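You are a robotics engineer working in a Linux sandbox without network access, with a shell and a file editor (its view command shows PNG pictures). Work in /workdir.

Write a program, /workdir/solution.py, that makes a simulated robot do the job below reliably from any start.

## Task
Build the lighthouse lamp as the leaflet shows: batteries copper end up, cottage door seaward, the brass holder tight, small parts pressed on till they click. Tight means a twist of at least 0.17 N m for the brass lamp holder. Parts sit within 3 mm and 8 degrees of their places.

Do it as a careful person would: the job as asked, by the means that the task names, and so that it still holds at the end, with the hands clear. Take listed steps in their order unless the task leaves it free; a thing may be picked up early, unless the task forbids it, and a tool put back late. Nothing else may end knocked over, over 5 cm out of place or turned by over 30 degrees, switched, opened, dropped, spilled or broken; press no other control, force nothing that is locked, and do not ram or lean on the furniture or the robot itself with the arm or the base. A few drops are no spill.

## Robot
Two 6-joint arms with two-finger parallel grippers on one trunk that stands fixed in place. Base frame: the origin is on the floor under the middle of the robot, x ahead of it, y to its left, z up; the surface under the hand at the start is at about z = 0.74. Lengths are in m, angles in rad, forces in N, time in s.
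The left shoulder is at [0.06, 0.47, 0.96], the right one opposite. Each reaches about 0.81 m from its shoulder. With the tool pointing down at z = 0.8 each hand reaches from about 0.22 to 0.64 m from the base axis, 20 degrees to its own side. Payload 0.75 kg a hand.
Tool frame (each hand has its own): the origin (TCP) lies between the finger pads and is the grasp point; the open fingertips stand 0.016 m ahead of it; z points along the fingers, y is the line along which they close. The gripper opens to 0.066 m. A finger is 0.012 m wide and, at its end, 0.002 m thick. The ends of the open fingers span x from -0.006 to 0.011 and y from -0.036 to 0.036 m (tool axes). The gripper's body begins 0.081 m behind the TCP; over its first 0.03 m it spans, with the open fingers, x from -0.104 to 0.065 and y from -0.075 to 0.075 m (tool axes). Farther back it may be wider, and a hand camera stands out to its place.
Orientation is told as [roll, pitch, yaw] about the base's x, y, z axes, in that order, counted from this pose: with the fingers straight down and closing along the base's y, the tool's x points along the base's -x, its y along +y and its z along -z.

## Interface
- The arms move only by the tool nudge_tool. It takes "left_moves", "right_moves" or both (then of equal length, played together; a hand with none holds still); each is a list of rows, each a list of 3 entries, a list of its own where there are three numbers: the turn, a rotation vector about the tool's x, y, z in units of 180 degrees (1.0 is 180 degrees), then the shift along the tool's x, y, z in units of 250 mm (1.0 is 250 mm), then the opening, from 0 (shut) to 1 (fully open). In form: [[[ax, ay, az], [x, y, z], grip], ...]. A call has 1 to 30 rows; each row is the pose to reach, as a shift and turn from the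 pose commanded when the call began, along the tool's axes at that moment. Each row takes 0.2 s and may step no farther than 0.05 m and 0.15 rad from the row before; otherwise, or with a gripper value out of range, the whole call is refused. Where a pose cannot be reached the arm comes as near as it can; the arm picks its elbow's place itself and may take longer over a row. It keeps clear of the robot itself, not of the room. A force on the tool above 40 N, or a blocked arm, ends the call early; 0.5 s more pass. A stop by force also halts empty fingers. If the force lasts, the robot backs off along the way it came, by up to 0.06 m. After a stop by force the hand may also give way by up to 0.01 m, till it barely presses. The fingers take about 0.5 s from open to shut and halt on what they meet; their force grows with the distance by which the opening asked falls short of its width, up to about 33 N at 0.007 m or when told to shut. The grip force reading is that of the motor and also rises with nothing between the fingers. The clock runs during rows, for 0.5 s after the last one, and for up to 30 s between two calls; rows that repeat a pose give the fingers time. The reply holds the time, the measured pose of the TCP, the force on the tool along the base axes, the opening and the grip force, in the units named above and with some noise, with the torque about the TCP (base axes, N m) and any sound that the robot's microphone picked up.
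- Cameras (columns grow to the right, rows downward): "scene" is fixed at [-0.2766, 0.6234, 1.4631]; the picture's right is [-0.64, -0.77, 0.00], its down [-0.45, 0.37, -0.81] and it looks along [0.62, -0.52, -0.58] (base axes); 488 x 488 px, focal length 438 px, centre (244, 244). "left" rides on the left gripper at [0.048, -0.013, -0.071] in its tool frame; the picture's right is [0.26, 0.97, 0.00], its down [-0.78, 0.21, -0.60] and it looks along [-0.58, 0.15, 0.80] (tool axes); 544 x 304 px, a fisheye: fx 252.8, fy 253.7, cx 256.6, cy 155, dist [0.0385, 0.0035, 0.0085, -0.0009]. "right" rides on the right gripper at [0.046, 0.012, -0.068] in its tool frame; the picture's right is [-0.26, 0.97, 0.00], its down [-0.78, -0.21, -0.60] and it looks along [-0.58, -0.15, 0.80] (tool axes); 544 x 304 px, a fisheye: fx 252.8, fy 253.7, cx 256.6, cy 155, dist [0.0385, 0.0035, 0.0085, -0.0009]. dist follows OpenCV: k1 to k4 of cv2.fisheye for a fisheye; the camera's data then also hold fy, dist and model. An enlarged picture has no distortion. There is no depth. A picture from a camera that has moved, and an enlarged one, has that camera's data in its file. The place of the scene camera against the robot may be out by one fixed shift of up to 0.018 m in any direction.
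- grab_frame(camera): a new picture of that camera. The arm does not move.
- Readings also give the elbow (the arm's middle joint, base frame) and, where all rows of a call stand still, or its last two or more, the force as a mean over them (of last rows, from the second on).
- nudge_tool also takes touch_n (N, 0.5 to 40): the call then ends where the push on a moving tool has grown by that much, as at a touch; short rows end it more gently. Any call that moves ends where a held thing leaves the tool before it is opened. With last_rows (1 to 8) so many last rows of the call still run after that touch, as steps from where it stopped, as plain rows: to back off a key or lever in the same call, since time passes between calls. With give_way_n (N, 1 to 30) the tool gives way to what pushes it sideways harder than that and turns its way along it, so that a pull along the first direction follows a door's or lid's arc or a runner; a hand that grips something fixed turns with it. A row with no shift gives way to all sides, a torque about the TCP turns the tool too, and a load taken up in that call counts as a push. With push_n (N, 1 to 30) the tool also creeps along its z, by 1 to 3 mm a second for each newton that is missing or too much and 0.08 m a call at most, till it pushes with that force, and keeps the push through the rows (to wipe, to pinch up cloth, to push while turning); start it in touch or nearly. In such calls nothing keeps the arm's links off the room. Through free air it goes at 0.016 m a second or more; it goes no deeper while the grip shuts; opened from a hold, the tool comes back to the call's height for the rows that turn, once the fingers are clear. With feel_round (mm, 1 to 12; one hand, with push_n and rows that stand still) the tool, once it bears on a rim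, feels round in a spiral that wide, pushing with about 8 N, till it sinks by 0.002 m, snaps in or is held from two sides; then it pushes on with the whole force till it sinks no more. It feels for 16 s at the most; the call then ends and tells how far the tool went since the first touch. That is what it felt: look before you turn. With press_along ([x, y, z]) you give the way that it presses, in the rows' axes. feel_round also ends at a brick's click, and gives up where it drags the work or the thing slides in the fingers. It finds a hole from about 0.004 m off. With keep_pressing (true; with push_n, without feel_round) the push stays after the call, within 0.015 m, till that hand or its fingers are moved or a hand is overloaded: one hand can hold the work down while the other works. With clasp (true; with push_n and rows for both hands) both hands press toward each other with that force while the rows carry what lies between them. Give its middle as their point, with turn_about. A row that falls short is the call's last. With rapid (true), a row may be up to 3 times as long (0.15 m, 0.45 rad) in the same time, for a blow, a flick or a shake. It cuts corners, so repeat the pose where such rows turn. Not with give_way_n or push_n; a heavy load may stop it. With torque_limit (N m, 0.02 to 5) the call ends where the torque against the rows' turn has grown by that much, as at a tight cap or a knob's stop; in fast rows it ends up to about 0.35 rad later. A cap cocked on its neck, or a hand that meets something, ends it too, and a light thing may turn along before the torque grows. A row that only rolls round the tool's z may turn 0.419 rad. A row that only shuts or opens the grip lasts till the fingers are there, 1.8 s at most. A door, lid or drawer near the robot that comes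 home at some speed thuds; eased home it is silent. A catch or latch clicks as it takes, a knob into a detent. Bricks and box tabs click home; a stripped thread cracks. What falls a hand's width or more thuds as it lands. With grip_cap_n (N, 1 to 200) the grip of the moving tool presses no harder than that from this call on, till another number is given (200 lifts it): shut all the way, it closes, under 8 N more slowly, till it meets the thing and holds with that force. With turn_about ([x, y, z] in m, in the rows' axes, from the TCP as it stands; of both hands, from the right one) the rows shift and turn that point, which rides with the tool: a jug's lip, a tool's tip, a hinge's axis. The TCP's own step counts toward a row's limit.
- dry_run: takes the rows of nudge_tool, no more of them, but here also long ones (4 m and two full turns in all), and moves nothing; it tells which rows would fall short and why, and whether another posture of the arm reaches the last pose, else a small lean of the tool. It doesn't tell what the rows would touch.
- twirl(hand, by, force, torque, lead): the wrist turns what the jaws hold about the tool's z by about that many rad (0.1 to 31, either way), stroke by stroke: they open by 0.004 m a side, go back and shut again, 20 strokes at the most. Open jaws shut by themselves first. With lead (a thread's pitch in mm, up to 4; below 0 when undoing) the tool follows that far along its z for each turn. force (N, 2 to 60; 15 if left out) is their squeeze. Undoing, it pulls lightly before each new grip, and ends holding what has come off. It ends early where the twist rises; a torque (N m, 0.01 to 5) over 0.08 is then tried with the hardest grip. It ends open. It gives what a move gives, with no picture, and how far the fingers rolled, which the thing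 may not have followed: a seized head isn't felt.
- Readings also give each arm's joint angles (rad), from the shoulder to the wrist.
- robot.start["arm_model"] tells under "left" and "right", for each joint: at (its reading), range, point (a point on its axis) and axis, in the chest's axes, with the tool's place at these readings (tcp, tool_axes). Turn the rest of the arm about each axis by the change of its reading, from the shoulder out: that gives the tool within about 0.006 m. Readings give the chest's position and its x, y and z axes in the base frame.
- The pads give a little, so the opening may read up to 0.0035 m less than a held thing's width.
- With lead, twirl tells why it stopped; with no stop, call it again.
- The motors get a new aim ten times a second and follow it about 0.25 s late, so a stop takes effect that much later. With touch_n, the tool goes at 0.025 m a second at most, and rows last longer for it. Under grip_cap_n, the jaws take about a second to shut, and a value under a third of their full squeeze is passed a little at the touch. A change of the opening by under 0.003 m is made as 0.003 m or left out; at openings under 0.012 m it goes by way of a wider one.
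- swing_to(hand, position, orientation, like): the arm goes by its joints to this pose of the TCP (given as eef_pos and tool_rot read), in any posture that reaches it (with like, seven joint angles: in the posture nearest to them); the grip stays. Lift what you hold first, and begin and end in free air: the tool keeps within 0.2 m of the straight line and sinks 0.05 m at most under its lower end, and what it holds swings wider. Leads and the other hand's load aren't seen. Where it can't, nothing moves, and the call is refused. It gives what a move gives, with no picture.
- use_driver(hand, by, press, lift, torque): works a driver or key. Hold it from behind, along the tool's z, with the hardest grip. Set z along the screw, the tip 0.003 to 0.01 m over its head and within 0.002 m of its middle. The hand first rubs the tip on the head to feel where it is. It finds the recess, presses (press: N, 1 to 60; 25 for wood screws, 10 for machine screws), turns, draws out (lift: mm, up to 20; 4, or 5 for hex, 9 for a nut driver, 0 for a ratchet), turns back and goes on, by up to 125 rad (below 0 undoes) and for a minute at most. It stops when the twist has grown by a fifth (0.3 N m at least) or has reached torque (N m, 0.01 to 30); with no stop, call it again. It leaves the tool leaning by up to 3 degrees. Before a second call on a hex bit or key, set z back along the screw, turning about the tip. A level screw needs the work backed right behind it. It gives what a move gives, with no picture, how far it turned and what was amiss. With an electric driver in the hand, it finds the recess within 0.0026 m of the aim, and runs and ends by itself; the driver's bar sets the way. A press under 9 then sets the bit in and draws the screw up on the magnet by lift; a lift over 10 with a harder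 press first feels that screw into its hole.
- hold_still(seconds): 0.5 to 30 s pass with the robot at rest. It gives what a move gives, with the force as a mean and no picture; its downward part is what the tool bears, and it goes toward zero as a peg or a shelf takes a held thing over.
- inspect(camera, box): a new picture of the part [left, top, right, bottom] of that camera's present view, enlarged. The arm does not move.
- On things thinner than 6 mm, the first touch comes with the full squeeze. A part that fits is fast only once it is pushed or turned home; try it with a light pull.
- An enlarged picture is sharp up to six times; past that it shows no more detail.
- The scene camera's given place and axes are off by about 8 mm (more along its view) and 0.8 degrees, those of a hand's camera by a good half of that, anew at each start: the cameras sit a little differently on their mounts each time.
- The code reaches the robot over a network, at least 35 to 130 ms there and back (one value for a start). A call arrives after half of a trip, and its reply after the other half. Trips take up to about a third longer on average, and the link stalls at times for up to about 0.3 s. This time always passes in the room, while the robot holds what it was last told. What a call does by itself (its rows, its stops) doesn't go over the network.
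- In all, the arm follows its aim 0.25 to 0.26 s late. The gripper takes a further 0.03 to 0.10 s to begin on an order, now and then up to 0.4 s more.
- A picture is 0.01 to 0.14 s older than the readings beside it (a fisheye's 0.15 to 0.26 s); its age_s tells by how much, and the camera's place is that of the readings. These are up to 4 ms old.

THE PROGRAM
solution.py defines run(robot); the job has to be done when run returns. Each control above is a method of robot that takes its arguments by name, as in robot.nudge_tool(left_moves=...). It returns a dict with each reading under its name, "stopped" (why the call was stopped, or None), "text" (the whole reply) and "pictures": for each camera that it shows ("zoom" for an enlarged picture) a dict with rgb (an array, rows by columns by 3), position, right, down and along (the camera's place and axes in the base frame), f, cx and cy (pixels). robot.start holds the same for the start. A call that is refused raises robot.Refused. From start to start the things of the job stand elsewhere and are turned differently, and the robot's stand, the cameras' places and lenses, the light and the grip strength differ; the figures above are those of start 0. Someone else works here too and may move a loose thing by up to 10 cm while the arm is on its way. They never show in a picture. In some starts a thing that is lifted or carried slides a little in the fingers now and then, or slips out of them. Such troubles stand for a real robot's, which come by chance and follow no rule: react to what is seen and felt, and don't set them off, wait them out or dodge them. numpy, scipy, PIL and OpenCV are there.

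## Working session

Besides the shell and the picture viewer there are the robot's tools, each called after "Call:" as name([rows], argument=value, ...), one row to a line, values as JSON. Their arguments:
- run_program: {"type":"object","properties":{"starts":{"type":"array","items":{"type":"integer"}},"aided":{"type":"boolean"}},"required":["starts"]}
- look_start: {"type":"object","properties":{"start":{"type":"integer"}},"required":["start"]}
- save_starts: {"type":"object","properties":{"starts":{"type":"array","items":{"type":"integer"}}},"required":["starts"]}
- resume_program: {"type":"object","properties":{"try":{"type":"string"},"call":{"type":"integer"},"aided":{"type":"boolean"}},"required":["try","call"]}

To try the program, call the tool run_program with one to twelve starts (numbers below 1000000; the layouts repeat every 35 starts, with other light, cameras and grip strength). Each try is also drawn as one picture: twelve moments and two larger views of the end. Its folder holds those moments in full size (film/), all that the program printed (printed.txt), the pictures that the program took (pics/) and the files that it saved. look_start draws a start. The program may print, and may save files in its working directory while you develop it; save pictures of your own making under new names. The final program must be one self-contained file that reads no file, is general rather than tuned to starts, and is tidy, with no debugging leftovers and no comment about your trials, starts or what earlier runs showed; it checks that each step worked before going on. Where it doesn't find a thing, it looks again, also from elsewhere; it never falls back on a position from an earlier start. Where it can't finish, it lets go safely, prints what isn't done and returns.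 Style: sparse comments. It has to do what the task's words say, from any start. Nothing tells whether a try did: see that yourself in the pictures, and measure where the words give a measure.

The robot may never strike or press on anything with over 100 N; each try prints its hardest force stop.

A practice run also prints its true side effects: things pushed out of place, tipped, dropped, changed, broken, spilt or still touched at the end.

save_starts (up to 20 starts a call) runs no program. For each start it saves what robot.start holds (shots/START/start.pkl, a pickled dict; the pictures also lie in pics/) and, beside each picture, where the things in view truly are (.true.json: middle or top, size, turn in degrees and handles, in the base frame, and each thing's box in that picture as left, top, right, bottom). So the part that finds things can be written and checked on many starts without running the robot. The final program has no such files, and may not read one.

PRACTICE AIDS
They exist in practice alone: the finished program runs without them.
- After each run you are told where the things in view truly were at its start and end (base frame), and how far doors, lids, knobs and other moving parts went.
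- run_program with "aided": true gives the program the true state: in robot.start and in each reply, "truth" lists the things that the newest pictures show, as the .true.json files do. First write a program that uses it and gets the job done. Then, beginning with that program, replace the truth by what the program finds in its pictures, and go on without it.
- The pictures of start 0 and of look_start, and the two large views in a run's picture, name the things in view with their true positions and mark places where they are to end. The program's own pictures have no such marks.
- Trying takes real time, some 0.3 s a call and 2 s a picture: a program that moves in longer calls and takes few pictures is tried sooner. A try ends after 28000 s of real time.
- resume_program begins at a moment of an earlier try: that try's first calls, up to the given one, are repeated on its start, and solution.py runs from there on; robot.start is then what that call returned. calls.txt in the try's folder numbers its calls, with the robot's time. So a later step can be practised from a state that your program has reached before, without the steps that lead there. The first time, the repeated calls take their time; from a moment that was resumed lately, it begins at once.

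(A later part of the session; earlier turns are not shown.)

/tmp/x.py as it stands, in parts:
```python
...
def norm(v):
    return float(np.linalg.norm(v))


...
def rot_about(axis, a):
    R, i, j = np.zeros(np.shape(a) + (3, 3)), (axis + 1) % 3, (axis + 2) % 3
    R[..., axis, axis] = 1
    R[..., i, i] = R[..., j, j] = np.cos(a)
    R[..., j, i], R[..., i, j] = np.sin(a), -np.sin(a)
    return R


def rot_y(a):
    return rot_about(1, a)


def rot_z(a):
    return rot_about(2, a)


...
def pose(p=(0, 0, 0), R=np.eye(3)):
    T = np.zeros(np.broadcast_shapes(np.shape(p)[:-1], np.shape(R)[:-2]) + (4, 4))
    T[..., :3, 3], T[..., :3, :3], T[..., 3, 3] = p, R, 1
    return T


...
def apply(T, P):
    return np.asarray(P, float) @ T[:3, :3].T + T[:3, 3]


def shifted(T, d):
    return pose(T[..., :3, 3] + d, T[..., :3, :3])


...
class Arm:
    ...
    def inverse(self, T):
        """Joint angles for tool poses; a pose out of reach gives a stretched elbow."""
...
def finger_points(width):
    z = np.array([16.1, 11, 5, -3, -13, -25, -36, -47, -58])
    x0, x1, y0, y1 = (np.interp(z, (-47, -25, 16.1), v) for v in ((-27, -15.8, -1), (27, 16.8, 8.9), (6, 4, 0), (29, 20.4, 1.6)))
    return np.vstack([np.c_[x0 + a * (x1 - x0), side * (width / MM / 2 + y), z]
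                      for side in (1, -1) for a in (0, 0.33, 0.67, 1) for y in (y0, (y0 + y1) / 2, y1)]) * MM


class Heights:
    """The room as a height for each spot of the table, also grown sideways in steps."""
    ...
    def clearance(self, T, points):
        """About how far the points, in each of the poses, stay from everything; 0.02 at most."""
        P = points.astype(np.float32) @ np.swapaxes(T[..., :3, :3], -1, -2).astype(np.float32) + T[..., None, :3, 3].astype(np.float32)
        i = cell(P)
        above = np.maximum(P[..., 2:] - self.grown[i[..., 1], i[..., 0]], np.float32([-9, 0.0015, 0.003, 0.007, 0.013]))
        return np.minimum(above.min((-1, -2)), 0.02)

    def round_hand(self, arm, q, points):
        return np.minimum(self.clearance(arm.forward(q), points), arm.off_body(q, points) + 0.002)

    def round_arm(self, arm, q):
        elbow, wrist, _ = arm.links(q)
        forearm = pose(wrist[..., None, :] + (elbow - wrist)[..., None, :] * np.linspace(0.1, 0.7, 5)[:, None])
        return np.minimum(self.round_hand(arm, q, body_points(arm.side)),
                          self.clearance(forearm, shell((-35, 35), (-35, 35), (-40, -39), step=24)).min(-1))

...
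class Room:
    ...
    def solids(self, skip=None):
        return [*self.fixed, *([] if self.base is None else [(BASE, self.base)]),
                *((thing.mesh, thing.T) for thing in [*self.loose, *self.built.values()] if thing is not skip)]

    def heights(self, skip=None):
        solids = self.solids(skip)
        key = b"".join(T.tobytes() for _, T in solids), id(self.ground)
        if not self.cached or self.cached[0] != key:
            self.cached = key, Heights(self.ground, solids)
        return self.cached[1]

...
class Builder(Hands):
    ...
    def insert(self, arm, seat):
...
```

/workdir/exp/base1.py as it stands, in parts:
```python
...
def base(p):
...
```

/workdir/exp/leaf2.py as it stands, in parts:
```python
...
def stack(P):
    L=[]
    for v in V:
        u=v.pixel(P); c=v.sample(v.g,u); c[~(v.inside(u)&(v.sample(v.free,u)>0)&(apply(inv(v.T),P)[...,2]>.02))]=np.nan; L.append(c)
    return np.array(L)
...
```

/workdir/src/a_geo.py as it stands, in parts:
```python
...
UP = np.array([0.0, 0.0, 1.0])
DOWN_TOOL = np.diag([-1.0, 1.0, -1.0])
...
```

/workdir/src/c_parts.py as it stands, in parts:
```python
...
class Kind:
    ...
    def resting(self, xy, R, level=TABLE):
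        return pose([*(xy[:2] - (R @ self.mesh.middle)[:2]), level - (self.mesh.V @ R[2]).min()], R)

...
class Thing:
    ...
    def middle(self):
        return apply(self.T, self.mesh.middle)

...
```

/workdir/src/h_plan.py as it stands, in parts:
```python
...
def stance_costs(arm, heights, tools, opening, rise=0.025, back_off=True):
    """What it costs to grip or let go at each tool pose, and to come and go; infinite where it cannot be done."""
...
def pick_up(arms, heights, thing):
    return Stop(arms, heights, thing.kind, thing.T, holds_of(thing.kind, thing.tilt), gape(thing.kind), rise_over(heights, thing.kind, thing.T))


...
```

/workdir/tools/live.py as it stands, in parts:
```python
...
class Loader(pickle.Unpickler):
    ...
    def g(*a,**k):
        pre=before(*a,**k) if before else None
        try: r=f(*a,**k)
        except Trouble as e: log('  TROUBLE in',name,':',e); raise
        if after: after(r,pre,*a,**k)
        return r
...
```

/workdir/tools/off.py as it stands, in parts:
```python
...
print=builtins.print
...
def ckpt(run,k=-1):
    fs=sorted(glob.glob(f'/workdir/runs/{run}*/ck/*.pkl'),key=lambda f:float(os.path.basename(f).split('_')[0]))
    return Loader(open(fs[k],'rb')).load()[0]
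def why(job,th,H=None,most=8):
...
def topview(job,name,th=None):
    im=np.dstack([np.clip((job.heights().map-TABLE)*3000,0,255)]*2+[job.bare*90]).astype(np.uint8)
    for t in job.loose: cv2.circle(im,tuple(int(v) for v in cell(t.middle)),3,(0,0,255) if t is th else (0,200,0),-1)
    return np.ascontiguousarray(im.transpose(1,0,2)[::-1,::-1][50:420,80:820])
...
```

```bash
cd /workdir && ls -d runs/*_start3; for r in runs/*_start3; do echo $r; grep -n "bulb" $r/log.txt 2>/dev/null | grep -v FOUND | cut -c1-200 | head -4; tail -1 $r/log.txt | cut -c1-100; done 2>&1 | tail -40; cat src/c_parts.py; python3 - <<'E'
import sys; sys.path.insert(0,'/workdir/tools')
from off import *
job=ckpt('046_start3',0)
th=[t for t in job.loose if t.kind.name=='bulb'][0]
im=topview(job,'',th); cv2.imwrite('/workdir/v/g.png',cv2.resize(im,None,fx=1.6,fy=1.6))
print(th.T.round(3)); print(job.base.round(3))
why(job,th)
for t in job.loose:
    if norm(t.middle-th.middle)<.15: print(t.kind.name,t.middle.round(3))
E
```

```text
runs/011_start3
runs/037_start3
runs/038_start3
runs/039_start3
runs/046_start3
runs/011_start3
tail: cannot open 'runs/011_start3/log.txt' for reading: No such file or directory
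runs/037_start3
tail: cannot open 'runs/037_start3/log.txt' for reading: No such file or directory
runs/038_start3
48:114 END ['battery', 'battery', 'buoy', 'boat', 'cottage', 'roof', 'chimney', 'ring 59', 'ring 55', 'ring 51', 'ring 47', 'ring 43', 'gallery', 'holder', 'bulb', 'glass', 'dome', 'finial'] 350 s rea
114 END ['battery', 'battery', 'buoy', 'boat', 'cottage', 'roof', 'chimney', 'ring 59', 'ring 55', '
runs/039_start3
120 1.25 cmd [-0.048  1.244  0.38  -0.005  0.706  0.006] read [-0.049  1.23   0.     0.447 -0.003  0
runs/046_start3
4:99 HAUL bulb [605.0, -6.0, 748.0] 90 None 1.1s
26:127 HAUL bulb [605.0, -6.0, 748.0] 90 None 0.3s
58:161 HAUL bulb [605.0, -6.0, 748.0] 90 None 0.3s
81:190 HAUL bulb [605.0, -6.0, 748.0] 90 None 0.4s
1309 END ['bulb', 'glass', 'dome', 'finial'] 3693 s real 271 s cpu 565 MB
# ---------------------------------------------------------------- the kit

def finger_mesh(width):
    mesh = Mesh()
    for side in (1, -1):
        rings = []
        for x0, x1, y0, y1, z in ((-24, 25, 6, 29, -47), (-15.8, 16.8, 4, 20.35, -25), (-1.05, 8.9, -0.07, 1.58, 16.1)):
            a, b = sorted(side * (width / MM / 2 + y) for y in (y0, y1))
            rings.append(np.array([[x1, a, z], [x1, b, z], [x0, b, z], [x0, a, z]]) * MM)
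        mesh.loft([np.tile(rings[0].mean(0), (4, 1)), *rings, np.tile(rings[-1].mean(0), (4, 1))], "black")
    return mesh.done()


def circle(x, y, r, z):
    t = np.linspace(0, 2 * math.pi, 25)
    return np.c_[x + r * np.cos(t), y + r * np.sin(t), np.full(25, z)]


ROD, CELLS, BUOY_PEG, BOAT_PEG = (18, 56), (24.15, -46), (-46, 12), (-43, -50)


def base_mesh():
    mesh = Mesh().block([0, 0, 2.5, 65.4, 102.5, 2.5, 67.4, 104.5, 4.5, 67.4, 104.5, 18.9, 67.3, 104.4, 19.4,
                         66.5, 103.6, 21.1, 64.4, 101.5, 22, 0, 0, 22], ["sand"] * 4 + ["land"] * 3)
    mesh.lathe([0, 21.9, 34.6, 21.9, 34.6, 27, 24.1, 27, 24.1, 31.8, 0, 31.8], "stone", ROD)
    mesh.lathe([0, 31.7, 2.8, 31.7, 2.8, 159.4, 1.8, 160.4, 0, 160.4], "brass", ROD, 16)
    mesh.block([0, 0, 21.9, 20.45, 34.4, 21.9, 20.45, 34.4, 38, 0, 0, 38], "black", CELLS)
    for k in (-22, 0, 22):
        mesh.line(circle(CELLS[0], CELLS[1] + k, 7.57, 38))
    for peg in (BUOY_PEG, BOAT_PEG):
        mesh.lathe([0, 21.9, 2.65, 21.9, 2.65, 28.8, 0, 28.8], "brass", peg, 12)
    y = np.linspace(-101, 101, 61)
    mesh.line(np.c_[-21.5 - 2.05 * np.sin(y * math.pi / 35), y, np.full(61, 22)])
    mesh.line(np.c_[-28.55 - 1.64 * np.cos(y * math.pi / 26.25 - 0.32), y, np.full(61, 22)])
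    return mesh.done(0.9)


def ring_mesh(r, paint):
    return Mesh().lathe([8, 6, r - 4.2, 6, r - 4.2, 0, r, 0, r - 2, 22, r - 6.5, 22, r - 6.5, 26, r - 8.5, 28, 8, 28, 8, 6], paint).done()


def cottage_mesh():
    return Mesh().block([34.7, 20.7, 0, 39, 25, 0, 39, 25, 58.6, 34.7, 20.7, 58.6, 34.7, 20.7, 0], ["white"] * 3 + ["any"]).done()


def roof_mesh():
    mesh = Mesh().block([0, 0, 0, 34, 20, 0, 34, 20, 7.3, 43, 27.9, 7.3, 43, 27.9, 15.3, 43, 8, 29.4, 0, 0, 29.4], "slate")
    return mesh.lathe([0, 29.3, 2.85, 29.3, 2.85, 37, 0, 37], "brass", n=12).done(0.5)


def dome_mesh():
    mesh = Mesh().lathe([0, 0, 15.5, 0, 17.3, 2, 17.3, 7, 25.1, 7, 25.1, 16, 17, 25, 6.8, 30, 0, 30], "red")
    return mesh.lathe([0, 29.9, 3, 29.9, 3, 37.2, 2.2, 38, 0, 38], "brass", n=12).done()


def holder_mesh():
    mesh = lathe([3, 0, 9, 0, 9, 9, 11.8, 9, 11.8, 22, 5.6, 22, 4.4, 20.8, 4.4, 13, 3, 13, 3, 0], "brass")
    mesh.rough = 0.0004
    return mesh


def boat_mesh():
    half = np.array([[30.5, 1], [17, 9], [0, 11.4], [-17, 9], [-30.5, 1]])
    plans = [np.c_[np.vstack([half, -half]) * k, np.full(10, z)] * MM for k, z in ((0, 0), (0.79, 0), (1, 14.2), (0, 14.2))]
    return Mesh().loft(plans, "blue").block([0, 0, 14.1, 8.7, 6.8, 14.1, 8.7, 6.8, 20.8, 0, 0, 20.8], "white").done()


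def rack_mesh():
    mesh = Mesh().block([0, 0, 0, 89, 24.5, 0, 89, 24.5, 14.5, 0, 0, 14.5], "any")
    for x, r in ((-65, 7.5), (-21.5, 7.5), (22, 7.5), (65, 4.7)):
        mesh.lathe([r, 14.5, r, 14.6, 0, 14.6], "hole", (x, 0), 16)
    return mesh.done()


def lathe(profile, paints):
    return Mesh().lathe(profile, paints, n=24).done()


def leaflet_mesh():
    z = np.arange(0, 265, 11)
    rings = [np.array([[0.58 * h + x, y, h] for x, y in ((12, -213), (12, 213), (-3, 213), (-3, -213))]) * MM for h in z]
    return Mesh().loft([rings[0] * (1, 0, 1), *rings, rings[-1] * (1, 0, 1)], "any").done()


class Kind:
    """A sort of part: its shape, the paint it is spotted by, and the height and width of its grip in mm.
    It is laid out at one of its tilts; after a fall it may also rest at one of its falls, or rolled onto a flank.
    Let go at a tilt of tip, it drops upright. turns counts the turns about its axis that look alike, 0 for any.
    lugs are further points at which it can be taken just to move it, with the fingers no more than span apart."""

    def __init__(self, name, mesh, paint, grip=(0, 0), tilts=(0,), falls=(), rolls=(), tip=0, turns=0, count=1, lugs=(), span=66):
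        self.name, self.mesh, self.paint, self.turns, self.count = name, mesh, paint, turns, count
        self.tilts, self.usual, self.tip, self.size = np.radians([*tilts, *falls]), len(tilts), math.radians(tip), mesh.V.max(0)
        self.rests = np.vstack([rot_y(self.tilts), rot_about(0, np.radians(rolls))])
        self.leans = [rot_y(tilt) @ rot_z(turn) for tilt in np.radians(np.arange(20, 180, 20))
                      for turn in np.linspace(0, math.pi, math.ceil(7 * math.sin(tilt)) if turns else 1, endpoint=False)]
        self.grip, self.width, self.span = UP * grip[0] * MM, grip[1] * MM, span
        self.lugs = np.array([self.grip, mesh.middle, *(np.array(lug) * MM for lug in lugs)])
        self.flip = pose(UP * self.size[2], rot_y(math.pi))

    def resting(self, xy, R, level=TABLE):
        return pose([*(xy[:2] - (R @ self.mesh.middle)[:2]), level - (self.mesh.V @ R[2]).min()], R)

    def headings(self, R):
        """An orientation in all its turns about the vertical that look different."""
        turns = self.turns if abs(R[2, 2]) > 0.999 else 1
        return rot_z(np.arange(24 // turns if turns else 1) * math.pi / 12) @ R


BASE, LEAFLET = base_mesh(), leaflet_mesh()
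KINDS = {kind.name: kind for kind in [
    Kind("battery", lathe([0, 0, 7, 0, 7, 33, 7, 48.3, 2.4, 48.3, 2.4, 50, 0, 50], ["navy"] * 2 + ["copper"] * 2 + ["any"] * 2),
         "navy", (33, 14), (0, 90), count=3),
    Kind("buoy", lathe([0, 9, 3.4, 9, 3.4, 1.25, 4.65, 0, 10, 0, 10, 11, 4, 26, 3, 30, 0, 30], "yellow"), "brass", (7, 20), (0, 90, 110), tip=26),
    Kind("boat", boat_mesh(), "navy", (10, 22), rolls=(81, 125, 180), turns=2, lugs=[(0, 0, 20), (0, 0, 21)], span=50),
    Kind("cottage", cottage_mesh(), "white", (45, 50), falls=(90, -90), rolls=(90,), turns=2,
         lugs=[*itertools.product((37, -37), [0], (4.6, 54)), *itertools.product((33, -33), (19, -19), [29.3])]),
    Kind("roof", roof_mesh(), "slate", (13, 56), falls=(90, 169), rolls=(90, 139), turns=2, lugs=[(0, 0, 36)]),
    Kind("chimney", lathe([0, 9, 3.4, 9, 3.4, 1.2, 4.7, 0, 7.5, 0, 7.5, 18, 6.5, 20, 0, 20], "copper"), "copper", (11, 15), (0, 90)),
    *(Kind(f"ring {2 * r + 1}", ring_mesh(r, paint), paint, (13, 2 * r - 1), falls=(95, 180), tip=35)
      for r, paint in zip(range(29, 20, -2), itertools.cycle(("white", "red")))),
    Kind("gallery", lathe([4, 0, 21.3, 0, 28.1, 7, 28.1, 19, 23.5, 19, 21.7, 17, 21.7, 12, 4, 12, 4, 0], "black"), "black", (14, 56),
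         falls=(90, 180), tip=60),
    Kind("holder", holder_mesh(), "brass", (16, 24), falls=(90, 112, 180), tip=20),
    Kind("bulb", lathe([0, 0, 3, 0, 4, 1, 4, 8, 8, 8, 8, 17.8, 8, 23.7, 5.3, 28.5, 2.3, 29.8, 0, 29.8], ["any"] * 3 + ["white"] * 2 + ["cream"] * 4),
         "white", (17, 16), (90,)),
    Kind("glass", lathe([17.8, 0, 21.1, 0, 21.1, 4, 21.1, 50, 21.1, 54, 17.8, 54, 17.8, 50, 17.8, 4, 17.8, 0],
                        ["black", "black", "any", "black"] * 2), "black", (42, 42), falls=(90,)),
    Kind("dome", dome_mesh(), "red", (13, 50), falls=(90, 139), tip=45),
    Kind("finial", lathe([0, 9, 3.4, 9, 3.4, 1.2, 4.7, 0, 7, 0, 7, 10.8, 5.5, 15.1, 0.9, 20.5, 0, 20.5], "brass"), "brass", (8, 14), (0, 90),
         falls=(110,), tip=20),
    Kind("rack", rack_mesh(), "hole", turns=1)]}


# Parts whose outline is the same upside down, and what tells their ends apart: a mark's middle and normal, and a plain spot beside it.
REVERSIBLE = ("cottage", "chimney", "glass")
MARKS = {"cottage": ((0, -0.025, 0.012), (0, -1, 0), (0.016, -0.025, 0.01)), "chimney": ((0, 0, 0.0015), (0, 0, -1), (0, 0.0058, 0))}


class Thing:
    def __init__(self, kind, T, quality=0.0):
        self.kind, self.mesh, self.T, self.quality = kind, kind.mesh, T, quality
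        self.examined = self.ends_known = self.fast = False
        self.hauls_left, self.misses, self.eye, self.lay = 5, 0, None, T

    @property
    def middle(self):
        return apply(self.T, self.mesh.middle)

    @property
    def tilt(self):
        return angle(self.T[:3, 2], UP)


class Seat:
    """A part's place on the base, in mm, and the kind that carries it there. entry is the length of its close fit.
    A fit without a lead-in is started at a slant: above 0 for a plug, below 0 for a sleeve.
    For a part that clicks, crown is the opening at which the fingertips bear on its top, and the height of that."""

    def __init__(self, name, xy, z, entry, on=None, yaw=0.0, slant=0.0, crown=None):
        self.kind, self.T = KINDS[name], pose(np.array([*xy, z]) * MM, rot_z(yaw))
        self.entry, self.on, self.slant, self.crown = entry * MM, on, slant, crown


SEATS = [
    *(Seat("battery", (CELLS[0], CELLS[1] + k), 22, 16, slant=0.14) for k in (22, 0, -22)),
    Seat("buoy", BUOY_PEG, 22, 7, crown=(9, 24.7)),
    Seat("boat", BOAT_PEG, 22, 7, yaw=math.pi / 2, crown=(0, 20.8)),
    Seat("cottage", CELLS, 22, 16, yaw=-math.pi / 2, slant=-0.06),
    Seat("roof", CELLS, 73.3, 7.3, "cottage", yaw=-math.pi / 2, slant=0.06),
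    Seat("chimney", CELLS, 102.7, 7.6, "roof", crown=(0, 20)),
    *(Seat(f"ring {59 - 4 * k}", ROD, 28 + 22 * k, 6, f"ring {63 - 4 * k}") for k in range(5)),
    Seat("gallery", ROD, 138, 22.4),
    Seat("holder", ROD, 154, 6.4),
    Seat("bulb", ROD, 168, 8, "holder", crown=(10, 28.6)),
    Seat("glass", ROD, 150, 7, "gallery"),
    Seat("dome", ROD, 197, 7, "glass"),
    Seat("finial", ROD, 227, 8, "dome", crown=(6, 18))]
HOLDER = next(seat for seat in SEATS if seat.kind.name == "holder")


[[-0.001 -0.084  0.996  0.59 ]
 [-0.     0.996  0.084 -0.008]
 [-1.    -0.    -0.001  0.748]
 [ 0.     0.     0.     1.   ]]
[[ 1.     0.001  0.     0.511]
 [-0.001  1.     0.    -0.001]
 [ 0.     0.     1.     0.74 ]
 [ 0.     0.     0.     1.   ]]
     ('right', 52, 5, -0.08, -11.9, -14.8, [[0.87, 1.32, 0.57, -0.95, 0.76, 1.34], [0.91, 1.11, 0.91, -1.08, 0.72, 1.53], [0.87, 1.26, 0.62, -0.93, 0.77, 1.32]])
     ('right', 60, 5, -0.07, -20.1, -28.2, [[0.89, 1.31, 0.69, -1.24, 0.72, 1.63], [0.94, 1.12, 1.0, -1.37, 0.73, 1.83], [0.89, 1.24, 0.74, -1.23, 0.72, 1.6]])
     ('right', 60, 5, -0.08, -21.6, -36.5, [[0.88, 1.32, 0.66, -1.23, 0.72, 1.61], [0.93, 1.13, 0.98, -1.36, 0.73, 1.82], [0.88, 1.25, 0.71, -1.21, 0.72, 1.59]])
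     ('right', -52, 5, -0.07, -20.6, -48.0, [[0.87, 1.31, 0.61, -0.98, 0.74, -1.76], [0.92, 1.11, 0.94, -1.1, 0.72, -1.57], [0.87, 1.25, 0.66, -0.96, 0.75, -1.78]])
     ('right', 67, 5, -0.09, -28.4, -41.3, [[0.9, 1.33, 0.74, -1.51, 0.74, 1.88], [0.96, 1.16, 1.03, -1.62, 0.79, 2.07], [0.9, 1.26, 0.79, -1.5, 0.74, 1.86]])
     ('right', -52, 5, -0.09, -20.1, -49.8, [[0.87, 1.33, 0.58, -0.97, 0.75, -1.78], [0.91, 1.12, 0.92, -1.1, 0.72, -1.58], [0.87, 1.26, 0.63, -0.95, 0.76, -1.8]])
     ('right', 67, 5, -0.1, -29.5, -48.6, [[0.9, 1.34, 0.71, -1.5, 0.74, 1.86], [0.95, 1.17, 1.02, -1.61, 0.79, 2.06], [0.9, 1.27, 0.77, -1.49, 0.74, 1.84]])
     ('right', -60, 5, -0.07, -27.7, -68.4, [[0.89, 1.31, 0.71, -1.27, 0.71, -1.48], [0.94, 1.13, 1.01, -1.39, 0.73, -1.29], [0.89, 1.24, 0.76, -1.25, 0.72, -1.5]])
battery [ 0.64  -0.063  0.765]
bulb [ 0.605 -0.006  0.748]
```

View /workdir/v/g.png

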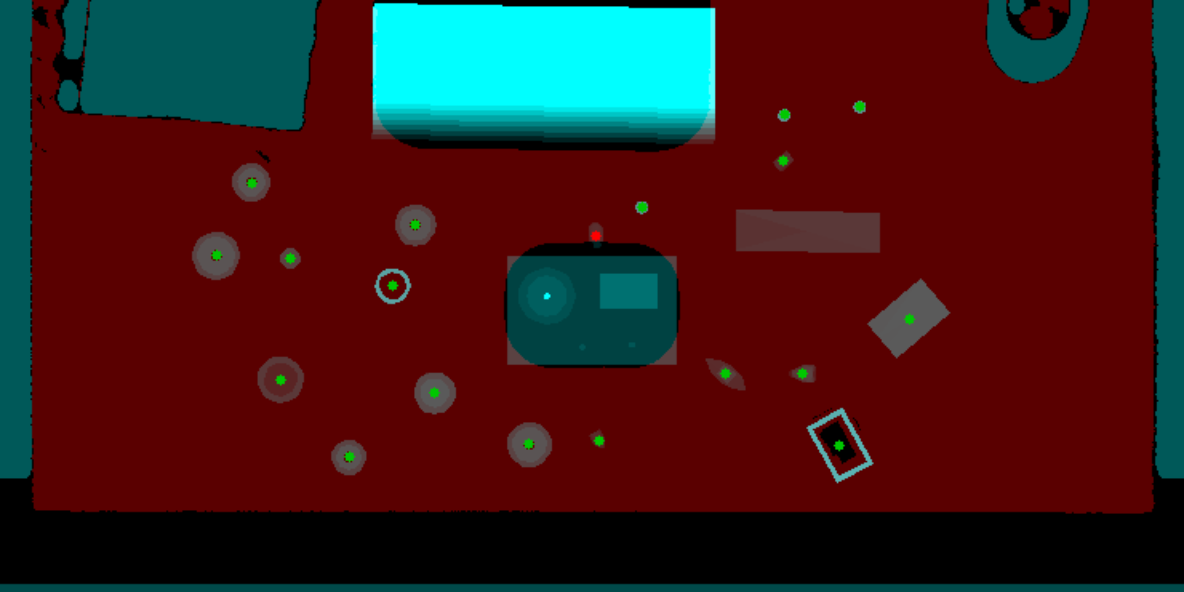

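```bash
cd /workdir && cat src/e_arm.py | sed -n 1,219p
```

```text
# ---------------------------------------------------------------- arms

OPEN = 0.066
LOW = np.array([-2.4, -1.72, 0.42, -2.1, 0.2, -2.9])
HIGH = np.array([2.4, 1.24, 2.95, 2.1, 2.1, 2.9])
SAG = np.array([0, 2.75, 2.35, 5, 5, 0]) * 1e-3
PLAY = np.array([2.2, 3.6, 2.9, 2.2, 2.8, 2.5]) * 1e-3
DEAD_BAND = np.array([1.2, 2.0, 3.0, 2.5, 2.5, 2.5]) * 1e-3
STIFFNESS = np.array([150.0, 300, 320, 45, 100, 9])


def read_pose(reply, hand):
    return pose(reply[hand + "_eef_pos"], Rotation.from_euler("xyz", reply[hand + "_tool_rot"]).as_matrix() @ DOWN_TOOL)


class Arm:
    """One arm. Poses are true ones: the motors' readings with the joints' offsets put right."""

    def __init__(self, robot, hand, sounds):
        self.robot, self.hand, self.side = robot, hand, 1 if hand == "left" else -1
        self.shoulder = np.array([0.06, 0.47 * self.side, 0.96])
        self.offsets, self.bias, self.way = np.zeros(6), np.zeros(6), np.zeros(6)
        self.reply, self.opening, self.sounds = robot.start, OPEN, sounds
        self.held = self.hold = self.wood = None
        self.command, self.synced = read_pose(robot.start, hand), False
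        self.told_mount = inv(self.command) @ camera_pose(robot.start["pictures"][hand])
        self.lens, self.mount = robot.start["pictures"][hand], self.told_mount

    def links(self, q):
        upper = rot_z(q[..., 0]) @ rot_y(q[..., 1])
        fore = upper @ rot_y(q[..., 2])
        R = fore @ rot_z(q[..., 3]) @ rot_y(q[..., 4]) @ rot_z(q[..., 5])
        elbow = self.shoulder + upper @ (0.06, 0, 0.3)
        wrist = elbow + 0.3 * fore[..., 2]
        return elbow, wrist, pose(wrist + 0.1997 * R[..., 2], R)

    def forward(self, q):
        return self.links(q)[2]

    def inverse(self, T):
        """Joint angles for tool poses; a pose out of reach gives a stretched elbow."""
        w = T[..., :3, 3] - 0.1997 * T[..., :3, 2] - self.shoulder
        a, b, kink = math.hypot(0.06, 0.3), 0.3, math.atan2(0.06, 0.3)
        d = np.linalg.norm(w, axis=-1)
        q0 = np.arctan2(w[..., 1], w[..., 0])
        q1 = np.arccos(w[..., 2] / d) - np.arccos(np.clip((a * a + d * d - b * b) / (2 * a * d), -1, 1)) - kink
        q2 = math.pi - np.arccos(np.clip((a * a + b * b - d * d) / (2 * a * b), -1, 1)) + kink
        M = rot_y(-q1 - q2) @ rot_z(-q0) @ T[..., :3, :3]
        return np.stack([q0, q1, q2, np.arctan2(M[..., 1, 2], M[..., 0, 2]), np.arccos(np.clip(M[..., 2, 2], -1, 1)),
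                         np.arctan2(M[..., 2, 1], -M[..., 2, 0])], -1)

    def room(self, q):
        """How far the joints are from their nearest limit."""
        return np.minimum(q - self.offsets - LOW, HIGH - q + self.offsets).min(-1)

    def off_body(self, q, points):
        """How far points of the hand keep from the robot's stand, as the robot itself reckons it."""
        T = self.forward(q - self.offsets)
        if T[..., 0, 3].min(initial=1) > 0.38:
            return 1.0
        x, y, z = np.moveaxis(T[..., :3, :3] @ points.T + T[..., :3, 3:], -2, 0)
        column = np.maximum(np.hypot(x - self.shoulder[0], y - self.shoulder[1]) - 0.118, z - 1.03)
        return np.minimum(np.maximum(x - 0.191, z - 0.84), column).min(-1)

    def tucked(self, q):
        """The arm drawn in and up, facing the same way."""
        return np.array([q[0], -0.35, 1.95, *q[3:]])

    def jacobian(self, q):
        return np.array([gap(self.forward(q + 1e-5 * e), self.forward(q)) for e in np.eye(6)]).T / 1e-5

    @property
    def joints(self):
        return self.inverse(read_pose(self.reply, self.hand)) + self.offsets

    @property
    def tool(self):
        return self.forward(self.joints)

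    @property
    def width(self):
        return self.reply[self.hand + "_gripper_width"]

    @property
    def empty(self):
        return self.width < (self.opening + 0.006 if self.opening else 0.0008)

    def lead(self, q, way):
        """How far the command has to be ahead of joints that move this way, for weight and friction."""
        elbow, wrist, T = self.links(q)
        forearm = unit(wrist - elbow)
        across = np.array([-math.sin(q[0]), math.cos(q[0]), 0])
        hand = np.cross(0.71 * T[:3, 2], -UP)
        lower = hand + np.cross(12.4 * (wrist - elbow), -UP)
        whole = lower + np.cross(21.2 * (elbow - self.shoulder), -UP)
        weight = np.array([0, whole @ across, lower @ across, hand @ forearm, hand @ unit(np.cross(forearm, T[:3, 2])), 0])
        return way * (PLAY + 0.48 * SAG * np.abs(weight)) - SAG * weight

    def call(self, name, **options):
        try:
            reply = getattr(self.robot, name)(**options)
        except self.robot.Refused as refusal:
            raise Trouble(f"the {self.hand} arm refused a move: {refusal}") from None
        self.sounds.extend(re.findall("[a-z]+", " ".join(re.findall("heard:(.*)", reply["text"]))))
        if name != "inspect":
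            self.reply = reply
        return reply

    def send(self, commands, **options):
        """Plays commanded poses, with rows put in where they are too far apart."""
        rows = []
        for A, B in zip([self.command, *commands], commands):
            step = gap(B, A)
            rows += list(between(A, B, max(1, math.ceil(norm(step[:3]) / 0.048), math.ceil(norm(step[3:]) / 0.145))))
        for k in range(0, len(rows), 30):
            steps = [inv(self.command) @ T for T in rows[k:k + 30]]
            moves = [[(rotvec(T[:3, :3]) / math.pi).tolist(), (T[:3, 3] / 0.25).tolist(), self.opening / OPEN] for T in steps]
            self.call("nudge_tool", **{self.hand + "_moves": moves}, **options)
            self.command = rows[k:k + 30][-1]
            if self.reply["stopped"] or "out of reach" in self.reply["text"]:
                self.lose_command()
                return False
        return True

    def lose_command(self):
        self.synced = False
        self.command = self.forward(self.joints - self.offsets + self.lead(self.joints, 0))

    def sync(self):
        """Makes the commanded pose known again; for free air only."""
        if not self.synced:
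            self.command = self.forward(self.joints - self.offsets + self.lead(self.joints, 0))
            turn = Rotation.from_matrix(self.command[:3, :3] @ DOWN_TOOL).as_euler("xyz")
            self.call("swing_to", hand=self.hand, position=self.command[:3, 3].tolist(), orientation=turn.tolist(),
                      like=list(self.reply[self.hand + "_joint angles"]))
            self.synced, self.bias = not self.reply["stopped"], np.zeros(6)

    def give(self, q, force):
        """How far the joints yield to a force downward."""
        return -force * self.jacobian(q)[2] / STIFFNESS

    def follow(self, path, learn=True, force=0.0):
        """Runs through joint angles, one row each, with the command leading by what the joints will trail."""
        last, push = self.joints, self.give(path[-1], force)
        commands, far = [], np.abs(path[-1] - last).max() > 0.3
        for q in path + push:
            self.way = np.where(np.abs(q - last) > DEAD_BAND, np.sign(q - last), self.way)
            commands.append(self.forward(q - self.offsets + self.lead(q, self.way) + self.bias * (not far)))
            last = np.where((q - last) * self.way > 0, q, last)
        if not self.send(commands + commands[-1:] * 3) or norm(gap(self.tool, self.forward(path[-1]))[:3]) > 0.03:
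            self.lose_command()
            raise Trouble(f"the {self.hand} arm was held up")
        if learn and not force:
            self.bias = self.bias * (not far) + (0.6 if far else 0.35) * np.clip(path[-1] - self.joints, -0.012, 0.012)

    def line(self, T, step=0.02, learn=True, force=0.0):
        """Moves straight to T, by so much a row."""
        change = gap(T, self.tool)
        count = max(1, math.ceil(norm(change[:3]) / step), math.ceil(norm(change[3:]) / 0.13))
        path = self.inverse(between(self.tool, T, count))
        if self.room(path).min() < -0.14 or np.abs(np.diff(path, axis=0, prepend=[self.joints])).max() > 0.7:
            raise Trouble(f"the {self.hand} arm cannot reach")
        self.follow(path, learn, force)

    def settle(self, T, tries=3):
        for _ in range(tries):
            if norm((self.tool - T)[:3, 3] * (1, 1, 0.6)) < 0.001:
                break
            self.line(T)

    def sink(self, T, radius):
        """Goes down to T with a light push, while the wrist takes the tool round in small circles."""
        t = np.linspace(0, 1, 19)[1:]
        path = self.inverse(shifted(T, np.outer(np.maximum(1 - 2.5 * t, 0), UP) * (self.tool[2, 3] - T[2, 3])))
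        circles = np.c_[np.cos(16 * t), np.sin(16 * t), 0 * t] * radius * np.minimum(4 * np.minimum(t, 1 - t), 1)[:, None]
        path[:, 3:] += circles @ np.linalg.inv(self.jacobian(path[-1])[[0, 1, 5], 3:]).T
        self.follow(path, force=1.5)

    def press(self, T, force, sway=0.0):
        """Leans on what the tool touches at T, and rocks it to and fro in all directions by sway."""
        q = self.inverse(T)
        push = self.give(q, force)
        self.way = np.clip(push / PLAY, -1, 1)
        command = self.forward(q - self.offsets + self.lead(q, self.way) + push)
        rocking = shifted(command, sway * np.repeat(rot_z(2.75 * np.arange(8 * bool(sway)))[:, 0], 3, 0))
        return self.send([*between(self.command, command, 3), *rocking, command, command])

    def swing(self, start, goal):
        """The joint angles on the way from start to goal, about a row apart."""
        ends = self.forward(np.linspace(start, goal, 9))
        shift = np.linalg.norm(np.diff(ends[:, :3, 3], axis=0), axis=1).max()
        turn = np.linalg.norm(np.diff(ends[:, :3, :3], axis=0), axis=(1, 2)).max() / math.sqrt(2)
        return np.linspace(start, goal, math.ceil(8 * max(shift / 0.042, turn / 0.13) + 1e-6) + 1)[1:]

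    def fingers(self, opening, force=200):
        self.opening = min(max(opening, 0.0), OPEN)
        self.send([self.command] * 2, grip_cap_n=force)

    def look(self, target=None, radius=1.0):
        """An enlarged picture round a point, or a wide one, with the camera's true pose."""
        centre, half = np.array([256.0, 140.0]), 140.0
        if target is not None:
            v = apply(inv(self.tool @ self.mount), target)
            off = angle(v, UP)
            centre = np.array([self.lens["cx"], self.lens["cy"]]) + self.lens["f"] * off * (1 + 0.04 * off * off) * unit(v[:2])
            half = np.clip(self.lens["f"] * radius / norm(v), 42, 140)
        centre = np.clip(centre, 10, (534, 294))
        box = np.clip([*(centre - half), *(centre + half)], 0, (544, 304, 544, 304))
        picture = self.call("inspect", camera=self.hand, box=box.tolist())["pictures"]["zoom"]
        view = View(picture)
        view.arm, view.width, view.read = self, self.width, self.inverse(view.T @ inv(self.told_mount))
        return self.aim(view)

    def aim(self, view):
        view.tool = self.forward(view.read + self.offsets)
        view.T, view.blockers = view.tool @ self.mount, [(finger_mesh(view.width), view.tool)]
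        return view
```

```bash
cd /workdir && cat > exp/reach3.py <<'E'
import sys; sys.path.insert(0,'/workdir/tools')
from off import *
job=ckpt('046_start3',0)
th=[t for t in job.loose if t.kind.name=='bulb'][0]
H=job.heights(th)
rows=[]
for zz in (17,21):
  for depth in (0.0095,0.0125):
    for roll in np.radians(np.arange(-30,31,10)):
      R=rot_z(np.radians(np.arange(0,360,10)))[:,None]@rot_y(PITCHES[np.abs(PITCHES)<1.1])@rot_about(0,roll)@DOWN_TOOL
      tools=(pose(apply(th.T,UP*zz*MM),R)@pose([-0.004,0,-depth])).reshape(-1,4,4)
      for arm in job.arms:
        q=arm.inverse(np.stack([tools,tools@BACK_OFF,shifted(tools,UP*0.025)])); room=arm.room(q).min(0); ok=room>-0.0
        if not ok.any(): continue
        t,q,room=tools[ok],q[:,ok],room[ok]
        for op in (0.026,0.034):
          f=H.round_hand(arm,q[0],finger_points(op)); b=H.round_arm(arm,q[:2]).min(0)
          bad=np.maximum(.02-room,0)*.1+np.maximum(.001-f,0)+np.maximum(.004-b,0)
          rows+=[(round(float(bad[i])*1e3,1),arm.hand,zz,depth,op,'roll',round(math.degrees(roll)),'lean',round(math.degrees(math.acos(-t[i][2,2]))),'dir',round(math.degrees(math.atan2(t[i][1,2],t[i][0,2]))),'close',(t[i][:3,1]@th.T[:3,:3]).round(2).tolist(),round(float(room[i]),2),round(float(f[i])*1e3,1),round(float(b[i])*1e3,1)) for i in range(len(t))]
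rows.sort(key=lambda r:r[0])
for r in rows[:25]: print(r)
print('min lean',min(r[8] for r in rows))
for r in [r for r in rows if r[6]==0][:12]: print(r)
E
python3 exp/reach3.py
```

```text
(5.5, 'right', 17, 0.0125, 0.026, 'roll', -20, 'lean', 36, 'dir', 46, 'close', [0.3, -0.92, 0.26], 0.0, -1.7, 3.0)
(6.7, 'right', 17, 0.0125, 0.034, 'roll', -20, 'lean', 36, 'dir', 46, 'close', [0.3, -0.92, 0.26], 0.0, -2.9, 3.0)
(8.5, 'right', 17, 0.0125, 0.026, 'roll', -10, 'lean', 39, 'dir', 56, 'close', [0.14, -0.74, 0.65], 0.01, -5.9, 3.0)
(8.5, 'right', 17, 0.0125, 0.034, 'roll', -10, 'lean', 39, 'dir', 56, 'close', [0.14, -0.74, 0.65], 0.01, -5.9, 3.0)
(8.5, 'right', 17, 0.0125, 0.026, 'roll', 20, 'lean', 42, 'dir', 31, 'close', [-0.27, 0.95, -0.13], 0.05, -1.6, -1.8)
(8.8, 'right', 17, 0.0125, 0.026, 'roll', -20, 'lean', 36, 'dir', 36, 'close', [0.3, -0.95, 0.09], 0.0, -3.3, 1.3)
(9.0, 'left', 17, 0.0125, 0.026, 'roll', -20, 'lean', 42, 'dir', -41, 'close', [0.27, 0.86, 0.44], 0.02, -1.6, -2.1)
(9.5, 'right', 17, 0.0125, 0.034, 'roll', 20, 'lean', 42, 'dir', 31, 'close', [-0.27, 0.95, -0.13], 0.05, -2.7, -1.8)
(9.6, 'right', 17, 0.0125, 0.026, 'roll', 30, 'lean', 41, 'dir', 49, 'close', [-0.43, 0.88, -0.18], 0.05, -3.5, -1.1)
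(9.6, 'right', 21, 0.0125, 0.026, 'roll', 30, 'lean', 41, 'dir', 49, 'close', [-0.43, 0.88, -0.18], 0.03, -3.5, -1.1)
(10.0, 'right', 17, 0.0125, 0.034, 'roll', -20, 'lean', 36, 'dir', 36, 'close', [0.3, -0.95, 0.09], 0.0, -4.5, 1.3)
(10.1, 'left', 17, 0.0125, 0.034, 'roll', -20, 'lean', 42, 'dir', -41, 'close', [0.27, 0.86, 0.44], 0.02, -2.7, -2.1)
(10.2, 'right', 17, 0.0125, 0.026, 'roll', 10, 'lean', 39, 'dir', 36, 'close', [-0.14, 0.92, -0.36], 0.02, 0.2, -5.4)
(10.4, 'right', 17, 0.0125, 0.026, 'roll', 10, 'lean', 39, 'dir', 46, 'close', [-0.14, 0.85, -0.52], 0.02, 0.2, -5.4)
(10.8, 'right', 17, 0.0125, 0.034, 'roll', 10, 'lean', 39, 'dir', 36, 'close', [-0.14, 0.92, -0.36], 0.02, -0.3, -5.4)
(10.9, 'right', 21, 0.0125, 0.026, 'roll', 30, 'lean', 41, 'dir', 39, 'close', [-0.43, 0.9, -0.02], 0.04, -3.5, -2.4)
(11.0, 'right', 21, 0.0125, 0.026, 'roll', 0, 'lean', 38, 'dir', 50, 'close', [-0.0, -0.7, 0.71], 0.0, -7.0, 3.0)
(11.3, 'right', 17, 0.0125, 0.034, 'roll', 30, 'lean', 41, 'dir', 49, 'close', [-0.43, 0.88, -0.18], 0.05, -5.2, -1.1)
(11.3, 'right', 21, 0.0125, 0.034, 'roll', 30, 'lean', 41, 'dir', 49, 'close', [-0.43, 0.88, -0.18], 0.03, -5.2, -1.1)
(12.6, 'right', 21, 0.0125, 0.034, 'roll', 30, 'lean', 41, 'dir', 39, 'close', [-0.43, 0.9, -0.02], 0.04, -5.2, -2.4)
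(12.9, 'right', 17, 0.0095, 0.026, 'roll', 20, 'lean', 42, 'dir', 31, 'close', [-0.27, 0.95, -0.13], 0.04, -3.9, -4.1)
(12.9, 'right', 21, 0.0125, 0.034, 'roll', 0, 'lean', 38, 'dir', 50, 'close', [-0.0, -0.7, 0.71], 0.0, -8.9, 3.0)
(13.3, 'right', 17, 0.0125, 0.026, 'roll', 0, 'lean', 38, 'dir', 40, 'close', [0.0, 0.82, -0.58], 0.01, -2.4, -4.5)
(13.7, 'right', 17, 0.0125, 0.026, 'roll', -20, 'lean', 42, 'dir', 61, 'close', [0.27, -0.76, 0.59], 0.02, -3.3, -5.4)
(13.8, 'right', 17, 0.0125, 0.034, 'roll', -20, 'lean', 42, 'dir', 61, 'close', [0.27, -0.76, 0.59], 0.02, -3.4, -5.4)
min lean 36
(11.0, 'right', 21, 0.0125, 0.026, 'roll', 0, 'lean', 38, 'dir', 50, 'close', [-0.0, -0.7, 0.71], 0.0, -7.0, 3.0)
(12.9, 'right', 21, 0.0125, 0.034, 'roll', 0, 'lean', 38, 'dir', 50, 'close', [-0.0, -0.7, 0.71], 0.0, -8.9, 3.0)
(13.3, 'right', 17, 0.0125, 0.026, 'roll', 0, 'lean', 38, 'dir', 40, 'close', [0.0, 0.82, -0.58], 0.01, -2.4, -4.5)
(14.3, 'right', 17, 0.0125, 0.026, 'roll', 0, 'lean', 38, 'dir', 50, 'close', [-0.0, -0.7, 0.71], 0.02, -12.3, 3.0)
(14.3, 'right', 17, 0.0125, 0.034, 'roll', 0, 'lean', 38, 'dir', 50, 'close', [-0.0, -0.7, 0.71], 0.02, -12.3, 3.0)
(14.7, 'right', 17, 0.0095, 0.026, 'roll', 0, 'lean', 38, 'dir', 50, 'close', [-0.0, -0.7, 0.71], 0.01, -11.3, 3.0)
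(14.7, 'right', 17, 0.0095, 0.034, 'roll', 0, 'lean', 38, 'dir', 50, 'close', [-0.0, -0.7, 0.71], 0.01, -11.3, 3.0)
(17.8, 'right', 17, 0.0125, 0.026, 'roll', 0, 'lean', 38, 'dir', 30, 'close', [-0.0, -0.9, 0.43], 0.02, -7.0, -5.8)
(17.8, 'right', 17, 0.0125, 0.034, 'roll', 0, 'lean', 38, 'dir', 40, 'close', [0.0, 0.82, -0.58], 0.01, -6.9, -4.5)
(19.7, 'right', 17, 0.0125, 0.034, 'roll', 0, 'lean', 38, 'dir', 30, 'close', [-0.0, -0.9, 0.43], 0.02, -8.9, -5.8)
(23.7, 'right', 17, 0.0125, 0.026, 'roll', 0, 'lean', 45, 'dir', 60, 'close', [-0.0, -0.57, 0.82], 0.05, -13.7, -5.1)
(23.7, 'right', 21, 0.0125, 0.026, 'roll', 0, 'lean', 45, 'dir', 60, 'close', [-0.0, -0.57, 0.82], 0.03, -13.7, -5.1)
```

```bash
cd /workdir && cat > exp/reach3b.py <<'E'
import sys; sys.path.insert(0,'/workdir/tools')
from off import *
job=ckpt('046_start3',0)
th=[t for t in job.loose if t.kind.name=='bulb'][0]
H=job.heights(th)
rng=np.random.default_rng(0)
def ev(arm,X,op):
    R=rot_z(X[:,0])@rot_y(X[:,1])@rot_about(0,X[:,2])@DOWN_TOOL
    tools=pose(apply(th.T,UP*X[:,3:4]),R)@pose(np.c_[-X[:,4],X[:,6],-X[:,5]])
    q=arm.inverse(np.stack([tools,tools@BACK_OFF,shifted(tools,UP*0.025)])); room=arm.room(q).min(0)
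    f=H.round_hand(arm,q[0],finger_points(op)); b=H.round_arm(arm,q[:2]).min(0)
    ft=apply(tools[0],finger_points(op))[:,2].min()
    return np.minimum(np.minimum(f-.001,b-.004),(room-.02)*.1),room,f,b,tools
for op in (0.024,0.028,0.034):
 for dmax in (0.0125,0.0145):
  for arm in job.arms:
    lo=np.array([-4,-1.1,-.6,.011,.001,.006,-.001]); hi=np.array([4,1.1,.6,.024,.007,dmax,.001])
    X=rng.uniform(lo,hi,(6000,7))
    for it in range(12):
        s,room,f,b,tools=ev(arm,X,op); k=np.argsort(-s)[:40]
        if it<11: X=np.vstack([X[k],np.clip(np.repeat(X[k],20,0)+rng.normal(size=(800,7))*(hi-lo)*.05*.8**it*[.3,1,1,2,2,2,2],lo,hi)])
    i=k[0]; t=tools[i]
    print(op,dmax,arm.hand,round(s[i]*1e3,1),'lean',round(math.degrees(math.acos(-t[2,2]))),'dir',round(math.degrees(math.atan2(t[1,2],t[0,2]))),'close',(t[:3,1]@th.T[:3,:3]).round(2).tolist(),round(float(room[i]),2),round(float(f[i])*1e3,1),round(float(b[i])*1e3,1),np.degrees(X[i,:3]).round(),(X[i,3:]*1e3).round(1))
E
python3 exp/reach3b.py; sed -n 1,103p src/a_geo.py | grep -n "def \|^[A-Z]"
```

```text
0.024 0.0125 left -4.9 lean 41 dir -22 close [0.07, 0.92, 0.38] -0.03 -3.7 1.5 [-14. -41.  -5.] [11.3  3.8 12.5  0.9]
0.024 0.0125 right -0.6 lean 37 dir 37 close [-0.29, 0.95, -0.13] 0.02 0.4 3.4 [  2. -32.  20.] [11.   7.  12.5  0.8]
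0.024 0.0145 left -4.6 lean 45 dir -24 close [0.23, 0.94, 0.24] -0.02 -3.3 -0.6 [  3. -41. -18.] [22.8  1.7 11.6  0.6]
0.024 0.0145 right 0.6 lean 36 dir 43 close [0.26, -0.93, 0.26] 0.03 1.9 4.6 [-169.   31.  -18.] [14.4  1.5 14.5 -0.5]
0.028 0.0125 left -6.0 lean 40 dir -34 close [0.04, 0.8, 0.6] -0.04 -2.0 -2.0 [-30. -40.  -3.] [19.8  5.8 12.5  0.8]
0.028 0.0125 right -1.0 lean 38 dir 30 close [-0.24, 0.96, -0.12] 0.03 0.2 3.0 [  2. -35.  17.] [11.   6.7 12.3  0.7]
0.028 0.0145 left -5.4 lean 40 dir -55 close [-0.02, -0.52, -0.85] -0.03 -4.4 1.5 [127.  40.   1.] [19.8  4.3 12.2 -0.2]
0.028 0.0145 right 0.7 lean 36 dir 43 close [0.26, -0.93, 0.26] 0.03 1.7 5.2 [191.  31. -18.] [13.2  1.  14.5 -0.6]
0.034 0.0125 left -2.4 lean 40 dir -42 close [0.27, 0.85, 0.45] 0.01 -1.4 1.9 [-12. -36. -19.] [12.1  6.1 12.1 -0.8]
0.034 0.0125 right -1.0 lean 38 dir 30 close [-0.2, 0.96, -0.18] 0.02 0.1 3.0 [  7. -36.  14.] [12.4  6.1 12.5  0.8]
0.034 0.0145 left -6.4 lean 41 dir -29 close [0.11, 0.89, 0.44] -0.04 -5.3 -2.4 [-16. -40.  -8.] [15.1  2.6  8.4  0.4]
0.034 0.0145 right -0.9 lean 36 dir 39 close [0.25, -0.94, 0.21] 0.01 0.1 3.4 [188.  32. -17.] [18.3  2.7 14.5 -0.2]
14:TABLE = 0.74
15:DECK = TABLE + 0.022
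16:UP = np.array([0.0, 0.0, 1.0])
17:DOWN_TOOL = np.diag([-1.0, 1.0, -1.0])
18:MM = 0.001
27:def norm(v):
31:def unit(v):
35:def rot(v):
39:def rotvec(R):
43:def rot_about(axis, a):
51:def rot_y(a):
55:def rot_z(a):
59:def angle(a, b):
63:def pose(p=(0, 0, 0), R=np.eye(3)):
69:def spin(a):
73:def inv(T):
78:def apply(T, P):
82:def shifted(T, d):
86:def moved(T, step):
91:def gap(A, B):
96:def between(A, B, count):
100:def yaw_of(T):
```

```bash
cd /workdir && cat > exp/reach3c.py <<'E'
import sys; sys.path.insert(0,'/workdir/tools')
from off import *
job=ckpt('046_start3',0)
th=[t for t in job.loose if t.kind.name=='bulb'][0]
job.loose=[th]
def rough2(arms, heights, thing, rolls=(0,), step=10):
    R = (rot_z(np.radians(np.arange(0, 360, step)))[:, None] @ rot_y(PITCHES[np.abs(PITCHES) < 1.1]))[:,:,None] @ rot_about(0,np.radians(rolls)) @ DOWN_TOOL
    kind, grips = thing.kind, [(k, *offset) for k in range(len(thing.kind.lugs)) for offset in [(0, d) for d in DEPTHS] + [(0.002, DEPTHS[-1])]]
    tools = np.vstack([(pose(apply(thing.T, kind.lugs[k]) + UP * up, R) @ pose([-0.004, 0, -depth])).reshape(-1,4,4) for k, up, depth in grips]).reshape(-1, 4, 4)
    lug, up, depth = np.repeat(grips, len(tools) // len(grips), 0).T
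    along = (tools[:, :3, 1] @ thing.T[:3, 0 if kind.turns else 2]) ** 2
    askew = 4 * along * (1 - along)
    extra = 3 * askew + (lug > 0) * (1 - along) + 100 * tools[:, 2, 3] + 3 * (up + depth) / kind.mesh.radius
    ok=np.max([arm.room(arm.inverse(tools)) for arm in arms],0)>0.02
    tools,extra=tools[ok],extra[ok]
    overlap = -heights.clearance(tools, finger_points(0))
    keep = (overlap > 0)
    tools, extra, options = tools[keep], extra[keep] + 0.01 / overlap[keep], []
    for opening in [width * MM for width in range(26, kind.span + 1, 8)]:
        wide = heights.clearance(tools, finger_points(opening - 0.01 * (opening < OPEN))) > 0.001
        for arm in arms if wide.any() else ():
            costs = stance_costs(arm, heights, tools[wide], opening) + extra[wide] + 40 * opening
            options.append((costs.min(), arm, tools[wide][costs.argmin()], opening))
        tools, extra = tools[~wide], extra[~wide]
    best = min(options, key=lambda option: option[0], default=[np.inf])
    return best[1:] if np.isfinite(best[0]) else None
def low(job,d): return Heights(job.ground-d,[(m,shifted(T,-UP*d)) for m,T in job.solids()])
t=time.time()
for d in (0,.001,.002,.003):
    r=rough2(job.arms,low(job,d),th,(-18,-9,0,9,18)); print(d,r and (r[0].hand,r[1].round(3).tolist(),r[2]),time.time()-t)
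base0=job.base.copy()
for dx in (0.02,0.03,0.04):
    job.base=shifted(base0,[-dx,0,0]); print(dx,bool(rough2(job.arms,job.heights(),th)),pick_up(job.arms,job.heights(th),th).costs.min())
job.base=base0
for yaw in (0,45,90,135):
    print('yaw',yaw)
    for x in (0.65,0.635,0.62,0.605):
        row=''
        for y in np.arange(0.1,-0.101,-0.025):
            th.T=th.kind.resting(np.array([x,y]),rot_z(math.radians(yaw))@rot_y(math.pi/2))
            job.base=base0
            if rough2(job.arms,job.heights(),th): row+=' ok '; continue
            a=bool(rough2(job.arms,low(job,.002),th,(-18,-9,0,9,18)))
            job.base=shifted(base0,[-.04,0,0]); b=bool(rough2(job.arms,job.heights(),th))
            row+=' '+'-r'[a]+'-d'[b]+' '
        print(x,row,flush=True)
E
timeout 560 python3 exp/reach3c.py
```

```text
0 None 0.1741936206817627
0.001 None 0.31057119369506836
0.002 None 0.4487650394439697
0.003 None 0.5864405632019043
0.02 False inf
0.03 False inf
0.04 False inf
yaw 0
0.65  ok  ok  -d  --  --  --  -d  ok  ok 
0.635  ok  ok  rd  --  --  --  ok  ok  ok 
0.62  ok  ok  rd  -d  --  rd  ok  ok  ok 
0.605  rd  rd  -d  -d  --  rd  ok  ok  ok 
yaw 45
0.65  ok  ok  -d  --  --  --  -d  ok  ok 
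0.635  ok  ok  rd  --  --  --  ok  ok  ok 
0.62  ok  ok  rd  -d  --  rd  ok  ok  ok 
0.605  rd  -d  -d  -d  --  rd  ok  ok  ok 
yaw 90
0.65  ok  ok  rd  --  --  --  -d  ok  ok 
0.635  ok  ok  rd  -d  --  --  ok  ok  ok 
0.62  ok  ok  rd  -d  --  rd  ok  ok  ok 
0.605  ok  rd  -d  -d  --  -d  ok  ok  ok 
yaw 135
0.65  ok  ok  ok  --  --  --  rd  ok  ok 
0.635  ok  ok  rd  -d  --  -d  ok  ok  ok 
0.62  ok  ok  rd  -d  --  rd  rd  ok  ok 
0.605  ok  rd  -d  -d  --  -d  ok  ok  ok 
```

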